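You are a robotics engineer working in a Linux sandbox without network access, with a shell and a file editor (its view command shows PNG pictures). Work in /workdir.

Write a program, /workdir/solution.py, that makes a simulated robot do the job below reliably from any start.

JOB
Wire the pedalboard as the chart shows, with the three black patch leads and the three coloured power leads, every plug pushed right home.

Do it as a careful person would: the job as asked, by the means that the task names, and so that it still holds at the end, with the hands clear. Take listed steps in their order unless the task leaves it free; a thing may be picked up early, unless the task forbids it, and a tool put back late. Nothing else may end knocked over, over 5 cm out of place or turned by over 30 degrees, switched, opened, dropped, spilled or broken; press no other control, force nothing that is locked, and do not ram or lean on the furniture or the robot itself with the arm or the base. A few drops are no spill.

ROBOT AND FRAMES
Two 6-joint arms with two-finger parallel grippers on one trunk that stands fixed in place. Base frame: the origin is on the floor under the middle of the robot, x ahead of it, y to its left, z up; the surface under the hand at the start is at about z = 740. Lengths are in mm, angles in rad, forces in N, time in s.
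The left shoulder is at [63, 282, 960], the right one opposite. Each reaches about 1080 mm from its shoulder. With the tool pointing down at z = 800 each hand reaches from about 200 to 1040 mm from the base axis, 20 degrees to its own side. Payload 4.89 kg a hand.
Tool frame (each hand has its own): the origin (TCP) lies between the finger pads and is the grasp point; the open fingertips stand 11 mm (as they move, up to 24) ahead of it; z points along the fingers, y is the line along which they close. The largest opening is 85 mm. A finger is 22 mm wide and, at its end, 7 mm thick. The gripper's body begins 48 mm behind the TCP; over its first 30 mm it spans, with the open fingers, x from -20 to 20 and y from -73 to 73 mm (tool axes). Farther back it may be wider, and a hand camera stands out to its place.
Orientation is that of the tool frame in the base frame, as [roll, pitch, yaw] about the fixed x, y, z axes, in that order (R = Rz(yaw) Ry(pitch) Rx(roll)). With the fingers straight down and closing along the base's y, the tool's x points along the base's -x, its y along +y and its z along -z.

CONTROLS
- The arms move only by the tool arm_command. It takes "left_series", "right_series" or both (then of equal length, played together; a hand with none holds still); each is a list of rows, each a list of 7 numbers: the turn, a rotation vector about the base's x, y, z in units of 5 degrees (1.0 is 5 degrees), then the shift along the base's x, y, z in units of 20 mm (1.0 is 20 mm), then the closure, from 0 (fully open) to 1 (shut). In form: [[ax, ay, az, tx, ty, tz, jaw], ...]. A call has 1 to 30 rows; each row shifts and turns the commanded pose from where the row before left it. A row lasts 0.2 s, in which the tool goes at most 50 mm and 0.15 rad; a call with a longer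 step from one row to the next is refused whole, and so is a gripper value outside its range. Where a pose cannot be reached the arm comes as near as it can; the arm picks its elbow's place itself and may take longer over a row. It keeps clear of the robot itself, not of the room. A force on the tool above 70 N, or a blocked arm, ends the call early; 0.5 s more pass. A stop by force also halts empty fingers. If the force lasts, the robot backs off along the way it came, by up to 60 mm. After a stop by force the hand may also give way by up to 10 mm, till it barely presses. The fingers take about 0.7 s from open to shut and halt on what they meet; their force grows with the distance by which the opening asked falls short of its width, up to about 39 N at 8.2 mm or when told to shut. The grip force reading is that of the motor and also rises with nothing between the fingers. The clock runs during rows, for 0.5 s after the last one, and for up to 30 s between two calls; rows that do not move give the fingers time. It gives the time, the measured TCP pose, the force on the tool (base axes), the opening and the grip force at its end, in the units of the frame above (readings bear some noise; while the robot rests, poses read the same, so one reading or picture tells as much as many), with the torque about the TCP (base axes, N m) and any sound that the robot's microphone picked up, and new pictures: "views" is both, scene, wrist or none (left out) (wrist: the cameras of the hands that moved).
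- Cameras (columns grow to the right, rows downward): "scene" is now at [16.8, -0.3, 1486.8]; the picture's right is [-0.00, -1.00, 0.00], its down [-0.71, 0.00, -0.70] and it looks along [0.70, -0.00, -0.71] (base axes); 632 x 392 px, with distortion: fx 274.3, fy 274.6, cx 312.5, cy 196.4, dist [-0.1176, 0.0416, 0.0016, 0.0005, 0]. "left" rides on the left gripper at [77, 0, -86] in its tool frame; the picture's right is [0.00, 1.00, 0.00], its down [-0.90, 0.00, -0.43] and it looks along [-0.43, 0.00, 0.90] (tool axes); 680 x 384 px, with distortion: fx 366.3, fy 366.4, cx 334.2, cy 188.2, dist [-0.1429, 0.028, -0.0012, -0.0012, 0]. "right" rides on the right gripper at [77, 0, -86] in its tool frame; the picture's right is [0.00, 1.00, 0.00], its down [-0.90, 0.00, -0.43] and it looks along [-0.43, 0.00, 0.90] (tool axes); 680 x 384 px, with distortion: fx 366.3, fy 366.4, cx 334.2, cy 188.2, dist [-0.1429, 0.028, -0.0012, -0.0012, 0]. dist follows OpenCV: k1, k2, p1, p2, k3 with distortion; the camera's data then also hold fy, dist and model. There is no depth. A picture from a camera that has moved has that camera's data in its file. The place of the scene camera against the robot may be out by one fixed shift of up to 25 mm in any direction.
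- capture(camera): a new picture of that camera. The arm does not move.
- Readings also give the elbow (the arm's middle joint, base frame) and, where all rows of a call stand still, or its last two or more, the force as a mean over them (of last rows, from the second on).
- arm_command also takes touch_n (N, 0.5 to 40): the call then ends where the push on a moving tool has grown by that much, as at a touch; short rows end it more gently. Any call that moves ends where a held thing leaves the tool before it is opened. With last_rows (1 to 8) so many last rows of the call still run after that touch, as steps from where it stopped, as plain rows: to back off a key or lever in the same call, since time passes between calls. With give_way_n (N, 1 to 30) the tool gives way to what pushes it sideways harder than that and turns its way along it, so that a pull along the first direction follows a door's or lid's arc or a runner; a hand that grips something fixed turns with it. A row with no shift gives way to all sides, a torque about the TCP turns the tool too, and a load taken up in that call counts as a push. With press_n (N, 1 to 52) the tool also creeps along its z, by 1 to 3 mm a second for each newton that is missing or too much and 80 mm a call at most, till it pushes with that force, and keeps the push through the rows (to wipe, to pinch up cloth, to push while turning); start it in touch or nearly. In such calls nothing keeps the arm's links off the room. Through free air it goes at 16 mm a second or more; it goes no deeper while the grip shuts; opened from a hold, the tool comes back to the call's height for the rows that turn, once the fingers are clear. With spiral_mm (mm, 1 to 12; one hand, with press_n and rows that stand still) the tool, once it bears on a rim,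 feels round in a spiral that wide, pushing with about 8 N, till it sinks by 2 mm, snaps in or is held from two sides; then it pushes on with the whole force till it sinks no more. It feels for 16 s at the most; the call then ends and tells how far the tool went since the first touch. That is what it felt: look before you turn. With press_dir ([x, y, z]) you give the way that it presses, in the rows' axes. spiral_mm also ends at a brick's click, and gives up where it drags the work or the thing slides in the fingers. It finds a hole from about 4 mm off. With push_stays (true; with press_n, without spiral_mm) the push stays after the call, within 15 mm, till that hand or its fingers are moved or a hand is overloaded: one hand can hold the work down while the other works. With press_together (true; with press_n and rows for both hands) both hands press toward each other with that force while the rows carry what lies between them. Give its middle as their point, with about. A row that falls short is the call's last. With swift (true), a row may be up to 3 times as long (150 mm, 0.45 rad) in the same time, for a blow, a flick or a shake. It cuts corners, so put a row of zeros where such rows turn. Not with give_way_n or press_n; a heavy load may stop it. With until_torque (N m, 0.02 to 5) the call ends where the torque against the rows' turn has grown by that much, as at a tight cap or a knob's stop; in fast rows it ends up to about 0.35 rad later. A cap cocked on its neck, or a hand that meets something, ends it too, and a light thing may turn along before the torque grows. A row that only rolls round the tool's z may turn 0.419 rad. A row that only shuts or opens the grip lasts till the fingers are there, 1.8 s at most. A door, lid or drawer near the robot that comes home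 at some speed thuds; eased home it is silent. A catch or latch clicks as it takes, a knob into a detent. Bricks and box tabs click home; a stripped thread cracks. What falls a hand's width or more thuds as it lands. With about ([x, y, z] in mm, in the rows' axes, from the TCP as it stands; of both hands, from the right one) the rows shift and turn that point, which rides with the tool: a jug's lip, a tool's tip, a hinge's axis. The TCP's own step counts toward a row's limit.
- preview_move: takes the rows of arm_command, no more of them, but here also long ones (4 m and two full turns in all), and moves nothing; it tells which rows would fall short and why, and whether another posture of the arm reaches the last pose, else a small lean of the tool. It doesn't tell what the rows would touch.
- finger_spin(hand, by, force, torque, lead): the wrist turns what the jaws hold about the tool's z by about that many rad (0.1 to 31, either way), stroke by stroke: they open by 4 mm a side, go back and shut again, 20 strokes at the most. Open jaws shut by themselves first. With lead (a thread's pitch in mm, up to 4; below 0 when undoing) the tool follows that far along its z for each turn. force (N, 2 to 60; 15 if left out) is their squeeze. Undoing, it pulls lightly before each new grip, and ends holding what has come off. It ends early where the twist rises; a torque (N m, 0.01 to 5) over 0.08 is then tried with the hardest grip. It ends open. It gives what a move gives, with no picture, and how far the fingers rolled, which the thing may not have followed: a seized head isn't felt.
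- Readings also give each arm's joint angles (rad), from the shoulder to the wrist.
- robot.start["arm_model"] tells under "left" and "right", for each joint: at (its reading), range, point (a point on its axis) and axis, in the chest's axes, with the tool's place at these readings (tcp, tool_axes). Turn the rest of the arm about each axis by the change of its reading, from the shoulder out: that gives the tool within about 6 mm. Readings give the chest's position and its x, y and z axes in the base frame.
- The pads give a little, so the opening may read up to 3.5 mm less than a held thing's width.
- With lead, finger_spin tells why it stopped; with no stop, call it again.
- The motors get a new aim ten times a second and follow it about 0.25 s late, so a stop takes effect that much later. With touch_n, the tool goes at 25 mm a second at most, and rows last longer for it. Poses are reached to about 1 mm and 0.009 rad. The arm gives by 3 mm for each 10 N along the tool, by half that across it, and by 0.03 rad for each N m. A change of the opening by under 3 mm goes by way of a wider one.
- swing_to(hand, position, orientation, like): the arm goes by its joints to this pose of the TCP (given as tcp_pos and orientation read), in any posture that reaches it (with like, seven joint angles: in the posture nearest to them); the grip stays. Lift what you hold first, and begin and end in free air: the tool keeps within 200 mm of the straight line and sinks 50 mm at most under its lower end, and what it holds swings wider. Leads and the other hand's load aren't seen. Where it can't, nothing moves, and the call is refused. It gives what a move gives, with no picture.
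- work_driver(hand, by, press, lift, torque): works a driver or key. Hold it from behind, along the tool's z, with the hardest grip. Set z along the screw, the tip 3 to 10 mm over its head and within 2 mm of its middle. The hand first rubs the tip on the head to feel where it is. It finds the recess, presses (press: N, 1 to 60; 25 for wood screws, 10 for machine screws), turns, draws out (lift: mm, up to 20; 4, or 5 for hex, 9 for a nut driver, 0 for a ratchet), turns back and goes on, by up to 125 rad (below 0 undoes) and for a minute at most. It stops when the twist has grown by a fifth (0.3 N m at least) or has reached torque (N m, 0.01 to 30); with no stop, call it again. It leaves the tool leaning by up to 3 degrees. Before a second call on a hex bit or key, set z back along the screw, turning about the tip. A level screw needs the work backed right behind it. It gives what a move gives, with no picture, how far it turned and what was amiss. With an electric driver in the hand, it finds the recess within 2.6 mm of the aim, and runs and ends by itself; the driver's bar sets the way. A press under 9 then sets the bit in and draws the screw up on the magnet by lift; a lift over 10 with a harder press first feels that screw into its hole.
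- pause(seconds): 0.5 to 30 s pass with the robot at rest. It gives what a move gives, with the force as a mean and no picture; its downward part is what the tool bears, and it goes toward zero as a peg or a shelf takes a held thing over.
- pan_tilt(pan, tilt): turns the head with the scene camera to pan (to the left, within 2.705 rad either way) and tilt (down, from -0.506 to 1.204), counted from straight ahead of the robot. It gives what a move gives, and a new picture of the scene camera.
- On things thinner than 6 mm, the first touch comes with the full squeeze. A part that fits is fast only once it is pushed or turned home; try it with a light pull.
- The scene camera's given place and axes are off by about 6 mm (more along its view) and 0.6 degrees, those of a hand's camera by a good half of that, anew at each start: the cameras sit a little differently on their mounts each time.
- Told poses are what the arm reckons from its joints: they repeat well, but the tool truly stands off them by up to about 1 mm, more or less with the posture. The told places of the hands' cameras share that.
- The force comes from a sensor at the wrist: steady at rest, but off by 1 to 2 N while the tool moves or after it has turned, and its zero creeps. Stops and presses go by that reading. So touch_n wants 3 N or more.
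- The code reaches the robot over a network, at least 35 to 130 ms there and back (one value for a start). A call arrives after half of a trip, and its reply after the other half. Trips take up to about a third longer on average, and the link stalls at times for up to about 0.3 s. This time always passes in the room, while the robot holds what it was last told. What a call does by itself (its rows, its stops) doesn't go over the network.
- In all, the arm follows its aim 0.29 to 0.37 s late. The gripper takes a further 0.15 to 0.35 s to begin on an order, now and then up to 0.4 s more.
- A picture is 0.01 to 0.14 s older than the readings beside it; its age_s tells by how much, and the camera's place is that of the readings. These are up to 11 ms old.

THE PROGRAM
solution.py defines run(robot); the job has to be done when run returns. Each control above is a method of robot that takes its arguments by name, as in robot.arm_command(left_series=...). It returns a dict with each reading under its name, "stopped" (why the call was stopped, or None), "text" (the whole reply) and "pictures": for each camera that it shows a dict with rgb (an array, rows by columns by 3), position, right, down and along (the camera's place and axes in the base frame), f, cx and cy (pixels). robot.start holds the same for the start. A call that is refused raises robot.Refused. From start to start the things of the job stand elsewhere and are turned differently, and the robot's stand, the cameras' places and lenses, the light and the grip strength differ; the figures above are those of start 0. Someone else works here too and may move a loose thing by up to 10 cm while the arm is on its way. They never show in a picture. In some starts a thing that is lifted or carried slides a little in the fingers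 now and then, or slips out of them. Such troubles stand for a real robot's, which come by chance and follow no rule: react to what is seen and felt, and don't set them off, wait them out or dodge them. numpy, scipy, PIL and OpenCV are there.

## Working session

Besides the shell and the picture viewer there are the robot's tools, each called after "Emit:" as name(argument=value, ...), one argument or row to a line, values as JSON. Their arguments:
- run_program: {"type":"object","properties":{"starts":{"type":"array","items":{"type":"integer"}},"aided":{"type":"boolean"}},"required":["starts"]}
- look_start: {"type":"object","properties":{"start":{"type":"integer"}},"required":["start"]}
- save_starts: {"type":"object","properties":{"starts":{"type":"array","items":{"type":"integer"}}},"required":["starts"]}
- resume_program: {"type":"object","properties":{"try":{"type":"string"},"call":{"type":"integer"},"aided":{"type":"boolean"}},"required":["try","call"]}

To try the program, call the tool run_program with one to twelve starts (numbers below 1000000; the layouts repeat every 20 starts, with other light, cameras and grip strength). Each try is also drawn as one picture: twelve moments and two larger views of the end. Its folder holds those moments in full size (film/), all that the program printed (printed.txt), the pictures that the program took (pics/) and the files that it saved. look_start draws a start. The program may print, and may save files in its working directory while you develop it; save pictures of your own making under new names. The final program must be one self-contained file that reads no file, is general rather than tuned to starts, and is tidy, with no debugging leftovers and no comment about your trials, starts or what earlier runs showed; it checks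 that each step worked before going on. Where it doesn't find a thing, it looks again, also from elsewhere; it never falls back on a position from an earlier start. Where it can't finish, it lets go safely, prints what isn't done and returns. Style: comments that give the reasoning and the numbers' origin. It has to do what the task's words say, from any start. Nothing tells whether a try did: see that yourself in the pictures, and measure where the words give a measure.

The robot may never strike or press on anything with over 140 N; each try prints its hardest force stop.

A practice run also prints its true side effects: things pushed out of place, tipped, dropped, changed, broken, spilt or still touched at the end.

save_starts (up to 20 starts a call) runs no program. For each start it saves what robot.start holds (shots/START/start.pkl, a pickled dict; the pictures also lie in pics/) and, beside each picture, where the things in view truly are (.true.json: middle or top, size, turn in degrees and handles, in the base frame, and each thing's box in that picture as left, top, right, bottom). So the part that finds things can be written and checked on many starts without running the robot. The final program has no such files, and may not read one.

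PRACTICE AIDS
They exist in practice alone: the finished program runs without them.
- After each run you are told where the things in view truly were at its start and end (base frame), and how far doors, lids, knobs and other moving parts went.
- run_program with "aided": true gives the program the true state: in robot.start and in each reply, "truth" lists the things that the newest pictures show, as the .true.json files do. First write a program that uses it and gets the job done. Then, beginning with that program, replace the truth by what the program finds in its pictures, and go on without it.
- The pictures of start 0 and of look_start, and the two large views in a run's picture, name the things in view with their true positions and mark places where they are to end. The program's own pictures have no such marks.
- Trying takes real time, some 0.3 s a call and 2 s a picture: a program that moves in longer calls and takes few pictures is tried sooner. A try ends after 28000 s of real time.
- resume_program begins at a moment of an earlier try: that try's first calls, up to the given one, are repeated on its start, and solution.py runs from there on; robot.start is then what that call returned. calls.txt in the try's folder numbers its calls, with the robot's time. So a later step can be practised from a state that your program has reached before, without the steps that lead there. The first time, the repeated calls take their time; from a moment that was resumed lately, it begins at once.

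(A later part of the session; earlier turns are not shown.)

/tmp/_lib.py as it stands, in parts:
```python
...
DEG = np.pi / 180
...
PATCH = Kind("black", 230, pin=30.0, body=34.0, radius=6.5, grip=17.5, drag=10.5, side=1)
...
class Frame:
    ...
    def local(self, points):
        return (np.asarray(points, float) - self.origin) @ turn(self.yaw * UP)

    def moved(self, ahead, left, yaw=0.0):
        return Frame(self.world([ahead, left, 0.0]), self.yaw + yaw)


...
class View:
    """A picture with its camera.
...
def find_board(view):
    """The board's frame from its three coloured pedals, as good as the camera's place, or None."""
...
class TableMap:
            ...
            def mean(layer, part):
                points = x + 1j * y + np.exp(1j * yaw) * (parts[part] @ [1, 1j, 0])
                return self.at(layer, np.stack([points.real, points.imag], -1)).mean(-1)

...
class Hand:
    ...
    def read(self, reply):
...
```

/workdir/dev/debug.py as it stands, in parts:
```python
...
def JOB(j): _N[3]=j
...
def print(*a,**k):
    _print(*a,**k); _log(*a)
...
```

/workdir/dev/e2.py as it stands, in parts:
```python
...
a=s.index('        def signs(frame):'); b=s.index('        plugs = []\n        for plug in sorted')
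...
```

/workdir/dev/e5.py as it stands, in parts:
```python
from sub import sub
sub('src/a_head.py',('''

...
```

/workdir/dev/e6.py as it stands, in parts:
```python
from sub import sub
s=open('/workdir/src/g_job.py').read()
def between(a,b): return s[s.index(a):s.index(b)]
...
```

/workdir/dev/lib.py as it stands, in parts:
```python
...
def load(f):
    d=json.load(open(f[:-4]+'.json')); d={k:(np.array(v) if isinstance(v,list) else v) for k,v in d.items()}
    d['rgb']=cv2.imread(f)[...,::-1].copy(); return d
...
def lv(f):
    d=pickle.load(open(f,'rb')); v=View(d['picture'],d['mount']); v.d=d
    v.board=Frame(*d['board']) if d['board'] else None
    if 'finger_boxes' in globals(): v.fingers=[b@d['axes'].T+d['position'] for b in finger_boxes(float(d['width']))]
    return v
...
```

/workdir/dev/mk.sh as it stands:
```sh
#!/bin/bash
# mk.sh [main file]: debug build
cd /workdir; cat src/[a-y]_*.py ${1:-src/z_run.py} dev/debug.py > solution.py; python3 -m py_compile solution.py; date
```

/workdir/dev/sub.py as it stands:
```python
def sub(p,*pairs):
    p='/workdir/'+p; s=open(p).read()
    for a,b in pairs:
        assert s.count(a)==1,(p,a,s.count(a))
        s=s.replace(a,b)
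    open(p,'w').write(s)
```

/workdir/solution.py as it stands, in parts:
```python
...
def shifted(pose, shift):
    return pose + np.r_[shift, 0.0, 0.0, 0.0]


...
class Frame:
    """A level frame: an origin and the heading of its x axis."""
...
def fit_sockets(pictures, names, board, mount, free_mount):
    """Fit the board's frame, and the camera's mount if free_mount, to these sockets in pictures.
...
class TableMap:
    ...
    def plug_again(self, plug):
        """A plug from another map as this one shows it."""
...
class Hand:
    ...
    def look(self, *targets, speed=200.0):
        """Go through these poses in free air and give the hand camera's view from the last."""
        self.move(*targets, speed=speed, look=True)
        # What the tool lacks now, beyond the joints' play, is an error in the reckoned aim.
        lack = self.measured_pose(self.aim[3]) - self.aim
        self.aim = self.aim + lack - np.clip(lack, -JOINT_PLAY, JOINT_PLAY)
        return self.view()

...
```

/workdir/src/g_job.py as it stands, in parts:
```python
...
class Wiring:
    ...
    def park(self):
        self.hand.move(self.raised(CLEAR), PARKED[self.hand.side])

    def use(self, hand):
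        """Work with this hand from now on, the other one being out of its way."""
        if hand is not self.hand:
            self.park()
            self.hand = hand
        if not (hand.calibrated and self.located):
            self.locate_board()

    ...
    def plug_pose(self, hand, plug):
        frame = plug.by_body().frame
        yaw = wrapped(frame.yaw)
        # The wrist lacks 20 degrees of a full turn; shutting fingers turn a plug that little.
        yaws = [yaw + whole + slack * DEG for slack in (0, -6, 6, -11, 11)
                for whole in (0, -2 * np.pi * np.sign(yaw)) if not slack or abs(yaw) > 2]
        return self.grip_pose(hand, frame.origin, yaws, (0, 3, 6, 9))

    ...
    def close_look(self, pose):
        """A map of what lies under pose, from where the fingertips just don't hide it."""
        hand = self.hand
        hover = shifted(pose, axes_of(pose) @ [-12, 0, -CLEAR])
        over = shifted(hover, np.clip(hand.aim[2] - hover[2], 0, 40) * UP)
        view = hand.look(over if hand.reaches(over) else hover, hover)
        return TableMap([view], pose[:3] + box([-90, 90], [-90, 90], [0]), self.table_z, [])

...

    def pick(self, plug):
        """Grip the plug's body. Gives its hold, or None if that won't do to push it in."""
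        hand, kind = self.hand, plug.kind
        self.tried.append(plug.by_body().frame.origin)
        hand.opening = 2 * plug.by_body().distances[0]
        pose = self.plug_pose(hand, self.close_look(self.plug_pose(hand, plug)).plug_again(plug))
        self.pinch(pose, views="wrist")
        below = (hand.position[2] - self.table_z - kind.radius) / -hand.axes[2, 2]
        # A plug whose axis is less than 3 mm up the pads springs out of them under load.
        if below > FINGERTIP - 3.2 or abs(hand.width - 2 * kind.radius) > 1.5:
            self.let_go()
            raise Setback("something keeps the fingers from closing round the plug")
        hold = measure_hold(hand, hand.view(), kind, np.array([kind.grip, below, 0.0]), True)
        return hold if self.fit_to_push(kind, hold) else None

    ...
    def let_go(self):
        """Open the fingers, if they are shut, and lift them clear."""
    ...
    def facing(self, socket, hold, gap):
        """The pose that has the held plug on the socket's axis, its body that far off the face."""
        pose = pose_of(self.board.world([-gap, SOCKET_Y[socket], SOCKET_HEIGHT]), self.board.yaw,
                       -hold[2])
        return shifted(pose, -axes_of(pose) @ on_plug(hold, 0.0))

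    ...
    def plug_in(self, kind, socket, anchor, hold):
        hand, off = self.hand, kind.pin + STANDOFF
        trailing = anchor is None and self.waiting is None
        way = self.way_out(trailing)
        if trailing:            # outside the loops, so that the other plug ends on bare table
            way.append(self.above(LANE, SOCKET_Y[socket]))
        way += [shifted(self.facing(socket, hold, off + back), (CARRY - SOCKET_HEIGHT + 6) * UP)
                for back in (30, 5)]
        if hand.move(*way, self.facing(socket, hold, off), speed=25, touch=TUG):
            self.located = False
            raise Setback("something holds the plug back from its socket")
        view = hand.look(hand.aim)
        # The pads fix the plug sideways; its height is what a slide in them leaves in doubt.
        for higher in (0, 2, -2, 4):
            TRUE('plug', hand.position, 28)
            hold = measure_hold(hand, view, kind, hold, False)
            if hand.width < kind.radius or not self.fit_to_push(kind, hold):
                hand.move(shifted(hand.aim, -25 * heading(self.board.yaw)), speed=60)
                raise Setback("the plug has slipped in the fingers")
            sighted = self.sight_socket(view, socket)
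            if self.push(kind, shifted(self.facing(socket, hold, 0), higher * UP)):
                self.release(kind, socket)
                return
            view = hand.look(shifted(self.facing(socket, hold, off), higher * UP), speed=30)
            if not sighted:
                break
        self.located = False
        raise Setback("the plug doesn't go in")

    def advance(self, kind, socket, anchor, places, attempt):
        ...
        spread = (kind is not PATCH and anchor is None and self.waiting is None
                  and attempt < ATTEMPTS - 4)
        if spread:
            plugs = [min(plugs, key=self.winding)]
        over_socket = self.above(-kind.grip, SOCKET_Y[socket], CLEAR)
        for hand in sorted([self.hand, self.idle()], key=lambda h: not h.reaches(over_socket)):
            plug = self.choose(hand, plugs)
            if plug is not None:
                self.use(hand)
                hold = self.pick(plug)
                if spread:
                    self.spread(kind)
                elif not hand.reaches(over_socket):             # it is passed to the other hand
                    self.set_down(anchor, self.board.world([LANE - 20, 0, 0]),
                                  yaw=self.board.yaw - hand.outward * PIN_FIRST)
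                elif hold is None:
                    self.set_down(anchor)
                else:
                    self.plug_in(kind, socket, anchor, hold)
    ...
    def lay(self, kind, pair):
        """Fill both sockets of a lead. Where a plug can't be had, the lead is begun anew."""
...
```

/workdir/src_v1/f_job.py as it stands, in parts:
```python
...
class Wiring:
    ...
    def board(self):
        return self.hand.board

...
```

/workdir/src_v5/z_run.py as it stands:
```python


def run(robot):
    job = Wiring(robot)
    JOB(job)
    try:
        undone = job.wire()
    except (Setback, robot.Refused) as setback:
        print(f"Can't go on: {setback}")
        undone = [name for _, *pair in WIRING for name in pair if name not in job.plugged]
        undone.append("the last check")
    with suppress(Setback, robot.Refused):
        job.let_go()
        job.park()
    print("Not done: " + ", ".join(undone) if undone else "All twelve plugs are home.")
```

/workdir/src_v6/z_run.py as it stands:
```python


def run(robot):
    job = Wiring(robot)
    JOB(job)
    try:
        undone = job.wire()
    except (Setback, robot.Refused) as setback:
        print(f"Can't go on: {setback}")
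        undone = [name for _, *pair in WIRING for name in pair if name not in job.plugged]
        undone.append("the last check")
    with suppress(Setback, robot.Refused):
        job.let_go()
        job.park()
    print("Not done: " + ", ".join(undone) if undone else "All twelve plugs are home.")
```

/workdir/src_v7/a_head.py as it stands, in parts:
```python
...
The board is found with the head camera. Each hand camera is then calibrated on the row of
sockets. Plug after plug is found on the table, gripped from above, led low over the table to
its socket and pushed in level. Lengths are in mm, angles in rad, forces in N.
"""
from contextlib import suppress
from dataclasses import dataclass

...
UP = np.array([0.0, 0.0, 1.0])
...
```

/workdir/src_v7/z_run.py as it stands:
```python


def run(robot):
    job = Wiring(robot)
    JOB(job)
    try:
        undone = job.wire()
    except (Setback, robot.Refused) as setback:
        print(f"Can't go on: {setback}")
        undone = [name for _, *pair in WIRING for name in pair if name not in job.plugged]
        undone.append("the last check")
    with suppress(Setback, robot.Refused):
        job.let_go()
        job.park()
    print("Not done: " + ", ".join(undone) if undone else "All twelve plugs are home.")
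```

```bash
cd /workdir && cp -r src src_v8 && cat > dev/main_shift.py <<'EOF'


def run(robot):
    job = Wiring(robot)
    JOB(job)
    k = int(abs(robot.start["left_tcp_pos"][0]) * 10 + abs(robot.start["right_tcp_pos"][1]) * 10) % 1000
    shifts = [(70, 0, 0), (-30, 20, 0), (0, 70, 0), (25, -45, .08), (-80, -30, -.1), (0, -32, 0)]
    shift = shifts[KEYS.get(k, k % 6)]
    pick = job.pick
    done = []
    def hooked(plug):
        hold = pick(plug)
        if not done:
            done.append(1); job.board = job.board.moved(*shift); print("SHIFT", shift)
        return hold
    job.pick = hooked
    print(job.lay(PATCH, ["RETURN", "ECHO OUT"]))
    job.let_go(); job.park()
EOF
python3 - <<'EOF'
import pickle
K={}
for i,s in enumerate([201,202,204,205,206,209]):
    st=pickle.load(open(f'/workdir/shots/{s}/start.pkl','rb'))
    K[int(abs(st["left_tcp_pos"][0]) * 10 + abs(st["right_tcp_pos"][1]) * 10) % 1000]=i
open('/workdir/dev/main_shift.py','a').write(f'\nKEYS={K}\n'); print(K)
EOF
dev/mk.sh dev/main_shift.py
```

```text
{216: 0, 287: 1, 90: 2, 856: 3, 818: 4, 317: 5}
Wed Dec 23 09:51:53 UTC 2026
```

Emit:
run_program(
  starts=[201,202,204,205,206,209],
  aided=true,
)

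```text
start 201: the program ran to its end; ended at 232 s after 82 calls; force stops 0; side effects: none; picture: runs/034_start201/film.png
truly, at the start (base frame, mm): black patch lead middle [737.0, 331.0, 744.0]; patch plug middle [829.0, 352.0, 746.0], turned -91.0 degrees; patch plug middle [829.0, 318.0, 746.0], turned -91.0 degrees; black patch lead middle [627.0, 398.0, 744.0]; patch plug middle [721.0, 392.0, 746.0], turned -104.0 degrees; patch plug middle [713.0, 359.0, 746.0], turned -104.0 degrees; black patch lead middle [567.0, 495.0, 744.0]; patch plug middle [660.0, 481.0, 746.0], turned -109.0 degrees; patch plug middle [649.0, 449.0, 746.0], turned -108.0 degrees; green power lead middle [625.0, -300.0, 744.0]; green power plug middle [709.0, -270.0, 745.0], turned -83.0 degrees; green power plug middle [715.0, -305.0, 745.0], turned -82.0 degrees; blue power lead middle [715.0, -275.0, 742.0]; blue power plug middle [836.0, -270.0, 745.0], turned -96.0 degrees; blue power plug middle [828.0, -303.0, 745.0], turned -95.0 degrees; orange power lead middle [782.0, -397.0, 742.0]
truly, at the end (base frame, mm): black patch lead middle [571.0, -75.0, 769.0]; patch plug middle [661.0, -48.0, 783.0], turned -90.0 degrees; patch plug middle [661.0, -95.0, 783.0], turned -90.0 degrees; black patch lead middle [564.0, 232.0, 744.0]; patch plug middle [598.0, 321.0, 747.0], turned -31.0 degrees; patch plug middle [629.0, 299.0, 747.0], turned -33.0 degrees; black patch lead middle [567.0, 495.0, 744.0]; patch plug middle [660.0, 481.0, 746.0], turned -109.0 degrees; patch plug middle [649.0, 449.0, 746.0], turned -108.0 degrees; green power lead middle [625.0, -300.0, 744.0]; green power plug middle [709.0, -270.0, 745.0], turned -83.0 degrees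; green power plug middle [715.0, -305.0, 745.0], turned -82.0 degrees; blue power lead middle [715.0, -275.0, 742.0]; blue power plug middle [836.0, -270.0, 745.0], turned -96.0 degrees; blue power plug middle [828.0, -303.0, 745.0], turned -95.0 degrees; orange power lead middle [782.0, -397.0, 742.0]
SHIFT (70, 0, 0)
RETURN: something holds the plug back from its socket
True

start 202: the program ran to its end; ended at 256 s after 97 calls; force stops 0; side effects: none; picture: runs/034_start202/film.png
truly, at the start (base frame, mm): black patch lead middle [675.0, 247.0, 744.0]; patch plug middle [763.0, 279.0, 746.0], turned -80.0 degrees; patch plug middle [769.0, 245.0, 746.0], turned -80.0 degrees; black patch lead middle [633.0, 330.0, 744.0]; patch plug middle [725.0, 347.0, 746.0], turned -90.0 degrees; patch plug middle [725.0, 313.0, 746.0], turned -90.0 degrees; black patch lead middle [720.0, 415.0, 744.0]; patch plug middle [813.0, 430.0, 746.0], turned -92.0 degrees; patch plug middle [812.0, 396.0, 746.0], turned -91.0 degrees; green power lead middle [619.0, -291.0, 743.0]; green power plug middle [707.0, -310.0, 745.0], turned -113.0 degrees; green power plug middle [693.0, -342.0, 745.0], turned -113.0 degrees; blue power lead middle [720.0, -369.0, 742.0]; blue power plug middle [838.0, -341.0, 745.0], turned -91.0 degrees; blue power plug middle [837.0, -375.0, 745.0], turned -91.0 degrees; orange power lead middle [622.0, -468.0, 742.0]
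truly, at the end (base frame, mm): black patch lead middle [675.0, 247.0, 744.0]; patch plug middle [763.0, 279.0, 746.0], turned -80.0 degrees; patch plug middle [769.0, 245.0, 746.0], turned -80.0 degrees; black patch lead middle [567.0, -92.0, 775.0]; patch plug middle [661.0, -82.0, 783.0], turned -99.0 degrees; patch plug middle [654.0, -128.0, 783.0], turned -99.0 degrees; black patch lead middle [720.0, 415.0, 744.0]; patch plug middle [813.0, 430.0, 746.0], turned -92.0 degrees; patch plug middle [812.0, 396.0, 746.0], turned -91.0 degrees; green power lead middle [619.0, -291.0, 743.0]; green power plug middle [707.0, -310.0, 745.0], turned -113.0 degrees; green power plug middle [693.0, -342.0, 745.0], turned -113.0 degrees; blue power lead middle [720.0, -369.0, 742.0]; blue power plug middle [838.0, -341.0, 745.0], turned -91.0 degrees; blue power plug middle [837.0, -375.0, 745.0], turned -91.0 degrees; orange power lead middle [622.0, -468.0, 742.0]
SHIFT (-30, 20, 0)
RETURN: the plug doesn't go in
True

start 204: the program ran to its end; ended at 218 s after 85 calls; force stops 0; side effects: none; picture: runs/034_start204/film.png
truly, at the start (base frame, mm): black patch lead middle [539.0, 227.0, 744.0]; patch plug middle [625.0, 266.0, 746.0], turned -76.0 degrees; patch plug middle [633.0, 233.0, 746.0], turned -76.0 degrees; black patch lead middle [768.0, 364.0, 744.0]; patch plug middle [862.0, 365.0, 746.0], turned -100.0 degrees; patch plug middle [856.0, 332.0, 746.0], turned -100.0 degrees; black patch lead middle [739.0, 499.0, 744.0]; patch plug middle [821.0, 546.0, 746.0], turned -71.0 degrees; patch plug middle [832.0, 513.0, 746.0], turned -71.0 degrees; green power lead middle [570.0, -162.0, 743.0]; green power plug middle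 [659.0, -161.0, 745.0], turned -100.0 degrees; green power plug middle [653.0, -195.0, 745.0], turned -100.0 degrees; blue power lead middle [678.0, -230.0, 742.0]; blue power plug middle [797.0, -241.0, 745.0], turned -103.0 degrees; blue power plug middle [789.0, -274.0, 745.0], turned -103.0 degrees; orange power lead middle [803.0, -345.0, 742.0]
truly, at the end (base frame, mm): black patch lead middle [618.0, -31.0, 776.0]; patch plug middle [711.0, -8.0, 783.0], turned -91.0 degrees; patch plug middle [710.0, -55.0, 783.0], turned -91.0 degrees; black patch lead middle [768.0, 364.0, 744.0]; patch plug middle [862.0, 365.0, 746.0], turned -100.0 degrees; patch plug middle [856.0, 332.0, 746.0], turned -100.0 degrees; black patch lead middle [739.0, 499.0, 744.0]; patch plug middle [821.0, 546.0, 746.0], turned -71.0 degrees; patch plug middle [832.0, 513.0, 746.0], turned -71.0 degrees; green power lead middle [570.0, -162.0, 743.0]; green power plug middle [659.0, -161.0, 745.0], turned -100.0 degrees; green power plug middle [653.0, -195.0, 745.0], turned -100.0 degrees; blue power lead middle [678.0, -230.0, 742.0]; blue power plug middle [797.0, -241.0, 745.0], turned -103.0 degrees; blue power plug middle [789.0, -274.0, 745.0], turned -103.0 degrees; orange power lead middle [803.0, -345.0, 742.0]
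SHIFT (0, 70, 0)
RETURN: the plug doesn't go in
True

start 205: the program ran to its end; ended at 237 s after 83 calls; force stops 0; side effects: none; picture: runs/034_start205/film.png
truly, at the start (base frame, mm): black patch lead middle [514.0, 174.0, 744.0]; patch plug middle [599.0, 215.0, 746.0], turned -74.0 degrees; patch plug middle [608.0, 182.0, 746.0], turned -74.0 degrees; black patch lead middle [705.0, 337.0, 744.0]; patch plug middle [799.0, 336.0, 746.0], turned -101.0 degrees; patch plug middle [793.0, 302.0, 746.0], turned -101.0 degrees; black patch lead middle [573.0, 373.0, 744.0]; patch plug middle [658.0, 412.0, 746.0], turned -76.0 degrees; patch plug middle [667.0, 379.0, 746.0], turned -76.0 degrees; green power lead middle [563.0, -290.0, 743.0]; green power plug middle [652.0, -304.0, 745.0], turned -110.0 degrees; green power plug middle [640.0, -336.0, 745.0], turned -110.0 degrees; blue power lead middle [711.0, -375.0, 742.0]; blue power plug middle [828.0, -351.0, 745.0], turned -87.0 degrees; orange power lead middle [760.0, -427.0, 742.0]; pedalboard middle [742.0, -39.0, 779.0], turned -89.0 degrees
truly, at the end (base frame, mm): black patch lead middle [514.0, 174.0, 744.0]; patch plug middle [599.0, 215.0, 746.0], turned -74.0 degrees; patch plug middle [608.0, 182.0, 746.0], turned -74.0 degrees; black patch lead middle [705.0, 337.0, 744.0]; patch plug middle [799.0, 336.0, 746.0], turned -101.0 degrees; patch plug middle [793.0, 302.0, 746.0], turned -101.0 degrees; black patch lead middle [584.0, -131.0, 775.0]; patch plug middle [675.0, -105.0, 783.0], turned -89.0 degrees; patch plug middle [676.0, -152.0, 783.0], turned -89.0 degrees; green power lead middle [563.0, -290.0, 743.0]; green power plug middle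 [652.0, -304.0, 745.0], turned -110.0 degrees; green power plug middle [640.0, -336.0, 745.0], turned -110.0 degrees; blue power lead middle [711.0, -375.0, 742.0]; blue power plug middle [828.0, -351.0, 745.0], turned -87.0 degrees; blue power plug middle [830.0, -385.0, 745.0], turned -87.0 degrees; orange power lead middle [760.0, -427.0, 742.0]
SHIFT (25, -45, 0.08)
RETURN: something holds the plug back from its socket
True

start 206: the program ran to its end; ended at 254 s after 98 calls; force stops 0; side effects: none; picture: runs/034_start206/film.png
truly, at the start (base frame, mm): black patch lead middle [653.0, 360.0, 744.0]; patch plug middle [746.0, 378.0, 746.0], turned -89.0 degrees; patch plug middle [746.0, 344.0, 746.0], turned -89.0 degrees; black patch lead middle [734.0, 456.0, 744.0]; patch plug middle [828.0, 451.0, 746.0], turned -104.0 degrees; patch plug middle [820.0, 417.0, 746.0], turned -104.0 degrees; black patch lead middle [685.0, 509.0, 744.0]; patch plug middle [770.0, 549.0, 746.0], turned -75.0 degrees; patch plug middle [779.0, 516.0, 746.0], turned -75.0 degrees; green power lead middle [691.0, -263.0, 742.0]; green power plug middle [759.0, -204.0, 745.0], turned -60.0 degrees; green power plug middle [776.0, -234.0, 745.0], turned -60.0 degrees; blue power lead middle [780.0, -245.0, 746.0]; blue power plug middle [897.0, -266.0, 745.0], turned -108.0 degrees; blue power plug middle [886.0, -298.0, 745.0], turned -108.0 degrees; orange power lead middle [630.0, -392.0, 742.0]
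truly, at the end (base frame, mm): black patch lead middle [653.0, 360.0, 744.0]; patch plug middle [746.0, 378.0, 746.0], turned -89.0 degrees; patch plug middle [746.0, 344.0, 746.0], turned -89.0 degrees; black patch lead middle [600.0, -9.0, 776.0]; patch plug middle [694.0, 13.0, 783.0], turned -92.0 degrees; patch plug middle [691.0, -34.0, 783.0], turned -92.0 degrees; black patch lead middle [685.0, 509.0, 744.0]; patch plug middle [770.0, 549.0, 746.0], turned -75.0 degrees; patch plug middle [779.0, 516.0, 746.0], turned -75.0 degrees; green power lead middle [691.0, -263.0, 742.0]; green power plug middle [759.0, -204.0, 745.0], turned -60.0 degrees; green power plug middle [776.0, -234.0, 745.0], turned -60.0 degrees; blue power lead middle [780.0, -245.0, 746.0]; blue power plug middle [897.0, -266.0, 745.0], turned -108.0 degrees; blue power plug middle [886.0, -298.0, 745.0], turned -108.0 degrees; orange power lead middle [630.0, -392.0, 742.0]
SHIFT (-80, -30, -0.1)
RETURN: the plug doesn't go in
True

start 209: the program ran to its end; ended at 716 s after 267 calls; force stops 0; side effects: none; picture: runs/034_start209/film.png
truly, at the start (base frame, mm): black patch lead middle [727.0, 220.0, 744.0]; patch plug middle [797.0, 281.0, 746.0], turned -56.0 degrees; patch plug middle [816.0, 253.0, 746.0], turned -56.0 degrees; black patch lead middle [552.0, 302.0, 744.0]; patch plug middle [638.0, 342.0, 747.0], turned -76.0 degrees; patch plug middle [646.0, 308.0, 746.0], turned -76.0 degrees; black patch lead middle [701.0, 382.0, 744.0]; patch plug middle [771.0, 445.0, 746.0], turned -59.0 degrees; patch plug middle [789.0, 416.0, 746.0], turned -59.0 degrees; green power lead middle [467.0, -204.0, 743.0]; green power plug middle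 [555.0, -221.0, 745.0], turned -112.0 degrees; green power plug middle [542.0, -253.0, 745.0], turned -112.0 degrees; blue power lead middle [674.0, -292.0, 742.0]; blue power plug middle [788.0, -333.0, 745.0], turned -127.0 degrees; blue power plug middle [768.0, -360.0, 745.0], turned -127.0 degrees; orange power lead middle [677.0, -446.0, 742.0]
truly, at the end (base frame, mm): black patch lead middle [559.0, -154.0, 765.0]; patch plug middle [642.0, -156.0, 783.0], turned -82.0 degrees; patch plug middle [635.0, -110.0, 783.0], turned -81.0 degrees; black patch lead middle [296.0, 178.0, 754.0]; patch plug middle [336.0, 62.0, 747.0], turned -164.0 degrees; patch plug middle [315.0, 149.0, 747.0], turned -129.0 degrees; black patch lead middle [701.0, 382.0, 744.0]; patch plug middle [771.0, 445.0, 746.0], turned -59.0 degrees; patch plug middle [789.0, 416.0, 746.0], turned -59.0 degrees; green power lead middle [446.0, -255.0, 743.0]; green power plug middle [532.0, -260.0, 745.0], turned -107.0 degrees; green power plug middle [532.0, -273.0, 745.0], turned -94.0 degrees; blue power lead middle [675.0, -292.0, 742.0]; blue power plug middle [789.0, -333.0, 745.0], turned -128.0 degrees; blue power plug middle [769.0, -361.0, 745.0], turned -128.0 degrees; orange power lead middle [677.0, -446.0, 742.0]
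SHIFT (0, -32, 0)
RETURN: the plug has slipped in the fingers
RETURN: the plug doesn't go in
RETURN: the plug isn't where it was seen
ECHO OUT: the plug isn't where it was seen
ECHO OUT: something keeps the fingers from closing round the plug
ECHO OUT: something keeps the fingers from closing round the plug
True
```

```bash
cd /workdir && python3 dev/brief.py '034_start209' | sed 's/ h\[[^]]*\] [-0-9.]*//g; s/something keeps the fingers from closing round the plug/KEEP/g; s/the plug isn.t where it was seen/MOVED/g; s/pinch //g' | cut -c1-900; grep -n -A32 'SHIFT' runs/034_start209/log.txt | cut -c1-150 | tail -24; python3 dev/brief.py '034_start204' | head -3 | cut -c1-600
```

```text
## 034_start209
RETURN: v11 [0.0 w12.8] v12 {SHIFT (0, -32, 0)} v13 hole [ 0. -0.] push(11 lack -10.1 F16.0 NOSNAP) v14 {the plug has slipped in the fingers} v17 [0.3 w12.8] v18 v19 hole [ 2.4 -0.1] push(11 lack -8.2 F15.2 NOSNAP) v20 hole [ 1.5 -0.3] push(11 lack -8.6 F15.8 NOSNAP) v21 hole [ 1.6 -0.5] push(1 lack 31.1 F0.8 BLOCK NOSNAP) v22 hole [-0.2 -0.2] push(1 lack 27.7 F1.7 BLOCK NOSNAP) v23 {the plug doesn't go in} v29 {MOVED} v39 [0.4 w12.8] v40 v41 hole [0.7 0.1] push(4 lack 0.1 F15.2) v42 gap0.30 
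ECHO OUT: v44 CABLE 44.0 0 v45 [0.2 w3.5] v47 CABLE 36.0 0 v48 [0.2 w4.5] v51 {MOVED} v53 CABLE 12.0 0 v54 [0.4 w4.0] v57 [6.0 w12.8] {KEEP} v60 [12.9 w4.5] {KEEP} 
unplug: v61 <pop> 
ECHO OUT: v74 [0.5 w12.8] v75 v76 hole [-0.1 0.1] push(5 lack -0.5 F14.0) v77 gap0.20 {True} 
> 267 t=715.5 r=1234 arm l n F 16.0 15.2 15.8 0.8 1.7 15.2 14.6 14.0
61-   # view 13
62-   # true [([605.0, -192.0, 783.0], 7.0, 90)]
63-   # edge 1.3
64-   # hold [18.5 17.5] 0.3 0.74
65-   # hole [ 0. -0.]
66-> 29 t=106.0 r=170 arm l n=1  p=[593.5, -193.8, 801.1] F=[0.5, -0.7, 0.8] w=12.8 g=19.8  
67-> 30 t=108.1 r=174 arm l n=6 {'touch_n': 8.0} p=[603.9, -192.4, 801.2] F=[-6.1, 2.2, 1.2] w=12.8 g=20.0  
68-   # push -25.0 26.4 6.1 False 
69-> 31 t=111.1 r=181 arm l n=11 {'touch_n': 17.85556770566866} p=[625.7, -189.7, 798.6] F=[-13.7, -0.3, -0.9] w=12.8 g=19.8  
70-   # push 1.0 4.5 14.0 False 
71-> 32 t=112.1 r=182 arm l n=1  p=[627.9, -189.3, 798.7] F=[-11.9, -0.1, -1.3] w=12.8 g=20.4  
72-   # push 2.6 2.2 12.2 False 
73-> 33 t=113.1 r=183 arm l n=1  p=[629.3, -189.2, 798.8] F=[-13.2, -0.3, -1.7] w=12.8 g=20.2  
74-   # push 4.2 0.8 13.5 False 
75-> 34 t=114.2 r=185 arm l n=1  p=[630.1, -189.0, 798.7] F=[-15.4, -0.3, -1.7] w=12.8 g=20.0  
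76-   # push 5.8 0.0 15.7 False 
77-> 35 t=115.2 r=187 arm l n=1  p=[632.6, -188.8, 798.8] F=[-13.3, -0.8, -2.2] w=12.8 g=19.9  
78-   # push 7.4 -2.5 13.7 False 
79-> 36 t=116.2 r=189 arm l n=1  p=[636.0, -188.2, 799.5] F=[-8.1, -0.4, -1.4] w=6.5 g=18.4  
80-   # push 9.0 -5.9 8.5 False 
81-> 37 t=117.3 r=190 arm l n=1  p=[637.4, -188.1, 799.7] F=[-9.7, 1.7, -1.9] w=6.5 g=18.4  
82-   # push 10.6 -7.3 9.8 False 
83-> 38 t=118.3 r=192 arm l n=1  p=[638.1, -187.8, 799.6] F=[-12.8, 2.3, -0.2] w=6.5 g=18.6  
84-   # push 12.2 -8.1 12.8 False 
## 034_start204
RETURN: v11 [pinch 0.2 w12.8] v12 h[18. 17.7] -0.2 {SHIFT (0, 70, 0)} v13 h[17.9 17.7] -0.1 hole None push(1 lack 29.4 F1.4 BLOCK NOSNAP) v14 {the plug doesn't go in} v20 [pinch -0.2 w12.8] v21 h[17.9 17.1] -0.5 v22 h[18. 17.] -0.5 hole [0.1 0.2] push(5 lack -0.8 F14.6) v23 gap-0.5 
ECHO OUT: v26 [pinch -0.1 w12.8] v27 h[18.2 17.3] -0.3 v28 h[17.3 17.9] -0.3 hole [-0. 0.1] push(5 lack -0.5 F15.1) v29 gap-0.2 {True} 
```

View /workdir/runs/034_start209/film.png

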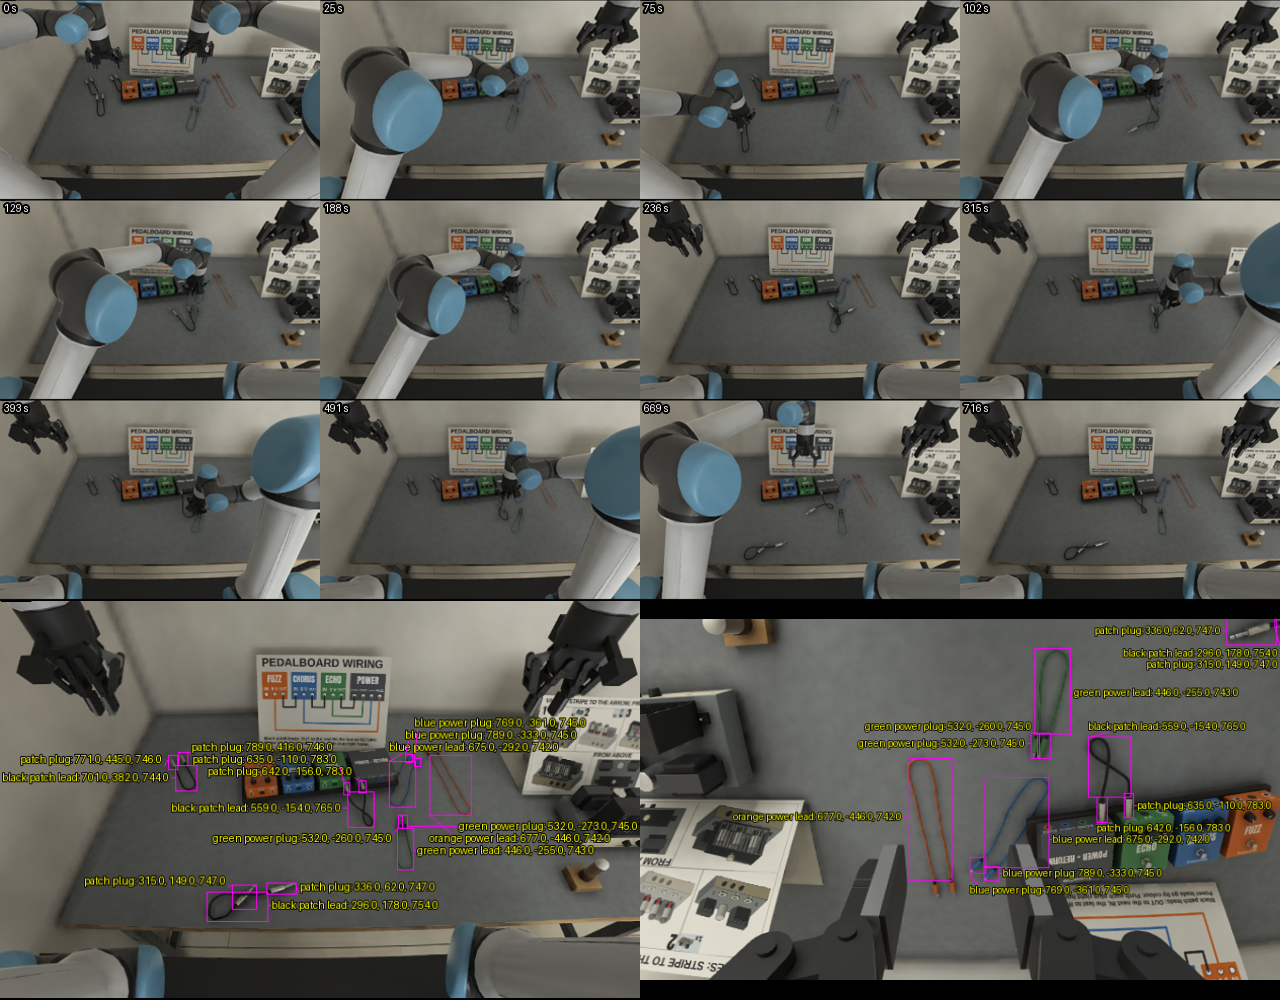

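```bash
cd /workdir && cat > dev/t17.py <<'EOF'
exec(open('dev/lib.py').read())
def DBG(*a): pass
G=[];E=[]
for d in sorted(glob.glob('runs/02[034]_*')+glob.glob('runs/031_*')+glob.glob('runs/01[79]_*')):
    L=open(d+'/log.txt').read()
    g=[float(x) for x in re.findall(r'arm l .* w=12\.\d g=([\d.]+)',L)]
    lack=[float(x) for x in re.findall(r'# push \S+ (\S+) ',L.split('===== POWER ECHO')[0])]
    G.append((round(np.median(g)),min(lack),d.split('start')[1]))
    if d[5:8] in('024','031'):
        for m in re.finditer(r'# view (\d+)\n   # board',L):
            n=int(m[1]); v=lv(f'{d}/view{n:03d}.pkl'); w=lv(f'{d}/view{n+8:03d}.pkl')
            if w.d['side']!=v.d['side']: continue
            b=find_board(View(v.picture,w.d['mount']))
            E.append([*w.board.local(b.origin)[:2],(b.yaw-w.board.yaw)/DEG])
print(sorted(G)[:12],sorted(G)[-1]); E=np.array(E); print(len(E),E.mean(0),E.std(0),abs(E).max(0))
EOF
python3 dev/t17.py
```

```text
numpy/_core/fromnumeric.py:3860: RuntimeWarning: Mean of empty slice.
  return _methods._mean(a, axis=axis, dtype=dtype,
numpy/_core/_methods.py:144: RuntimeWarning: invalid value encountered in scalar divide
  ret = ret.dtype.type(ret / rcount)
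Traceback (most recent call last):
  File "/workdir/dev/t17.py", line 8, in <module>
    G.append((round(np.median(g)),min(lack),d.split('start')[1]))
              ~~~~~^^^^^^^^^^^^^^
ValueError: cannot convert float NaN to integer
```

```bash
cd /workdir && sed -i 's/w=12\\.\\d g/w=1[23]\\.\\d g/' dev/t17.py && python3 dev/t17.py
```

```text
[(21, -1.8, '45'), (21, -1.3, '61'), (21, -1.1, '66'), (22, -6.2, '65'), (22, -3.9, '99'), (22, -1.5, '290'), (22, -1.4, '71'), (22, -1.2, '106'), (24, -1.7, '102'), (24, -1.2, '56'), (24, -1.0, '211'), (25, -1.3, '233')] (45, -0.8, '46')
44 [0.84 0.37 0.31] [0.54 1.28 0.1 ] [1.95 8.46 0.54]
```

```bash
cd /workdir && python3 - <<'EOF'
exec(open('dev/sub.py').read())
sub('src/g_job.py',
('''                return
            view = hand.look(shifted(self.facing(socket, hold, off), higher * UP), speed=30)
            if not sighted:
                break
        self.located = False
        raise''','''                return
            self.located = False        # the board may have been moved, or have slid just now
            view = hand.look(shifted(self.facing(socket, hold, off), higher * UP), speed=30)
            if not sighted:
                break
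        raise'''),
('''    def pick(self, plug):
        """Grip the plug's body. Gives its hold, or None if that won't do to push it in."""
        hand, kind = self.hand, plug.kind
''','''    def pick(self, hand, plug):
        """Grip the plug's body. Gives its hold, or None if that won't do to push it in."""
        kind, pose = plug.kind, self.plug_pose(hand, plug)
        self.use(hand)
'''),
('''self.close_look(self.plug_pose(hand, plug)).plug_again(plug))''','''self.close_look(pose).plug_again(plug))'''),
('''                self.use(hand)
                hold = self.pick(plug)
''','''                hold = self.pick(hand, plug)
'''))
sub('src/a_head.py',
('''sockets. Plug after plug is found on the table, gripped from above, led low over the table to
its socket and pushed in level. Lengths are in mm, angles in rad, forces in N.
''','''sockets. Plug after plug is found on the table, gripped from above, led low over the table to
its socket and pushed in level till it snaps and stands still. A plug that the fingers can't get
round is first drawn onto bare table. At the end the row of plugs is looked over, and what is
amiss is done again. Lengths are in mm, angles in rad, forces in N.
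'''))
EOF
dev/final.sh; python3 -m pyflakes solution.py 2>&1 | head; grep -nE 'truth|open\(|pickle|print\(' solution.py; python3 - <<'EOF'
import ast,re,builtins
src=open('/workdir/solution.py').read(); t=ast.parse(src)
# unused definitions / undefined globals
defs=[n.name for n in ast.walk(t) if isinstance(n,(ast.FunctionDef,ast.ClassDef))]+[x.id for n in t.body if isinstance(n,ast.Assign) for x in ast.walk(n) if isinstance(x,ast.Name) and isinstance(x.ctx,ast.Store)]
print('unused',[d for d in defs if len(re.findall(r'\b'+d+r'\b',src))<2])
import symtable
def walk(s):
    yield s
    for c in s.get_children(): yield from walk(c)
top=symtable.symtable(src,'s','exec'); G={x.get_name() for x in top.get_symbols() if x.is_assigned() or x.is_imported() or x.is_namespace()}
print('undefined',{x.get_name() for s in walk(top) for x in s.get_symbols() if x.is_global() and x.get_name() not in G and not hasattr(builtins,x.get_name())})
for f in ast.walk(t):
    if isinstance(f,ast.FunctionDef):
        st={x.id for x in ast.walk(f) if isinstance(x,ast.Name) and isinstance(x.ctx,ast.Store)}|{a.arg for a in f.args.args}
        ld={x.id for x in ast.walk(f) if isinstance(x,ast.Name) and isinstance(x.ctx,ast.Load)}
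        if st-ld-{'_','self'}: print(f.name,st-ld-{'_','self'})
import sys; sys.path.insert(0,'/workdir'); import solution as S, pickle, numpy as np
d=pickle.load(open('/workdir/runs/031_start211/view012.pkl','rb'))
print(S.fit_sockets([d['picture']],['FUZZ IN'],S.Frame(*d['board']),d['mount'],False))
EOF
```

```text
1528 solution.py
python3.13: No module named pyflakes
1408:                print(f"{socket}: {setback}")
1484:            print(f"{socket}: {setback}")
1522:        print(f"Can't go on: {setback}")
1528:    print("Not done: " + ", ".join(undone) if undone else "All twelve plugs are home.")
unused ['run']
undefined set()
None
```

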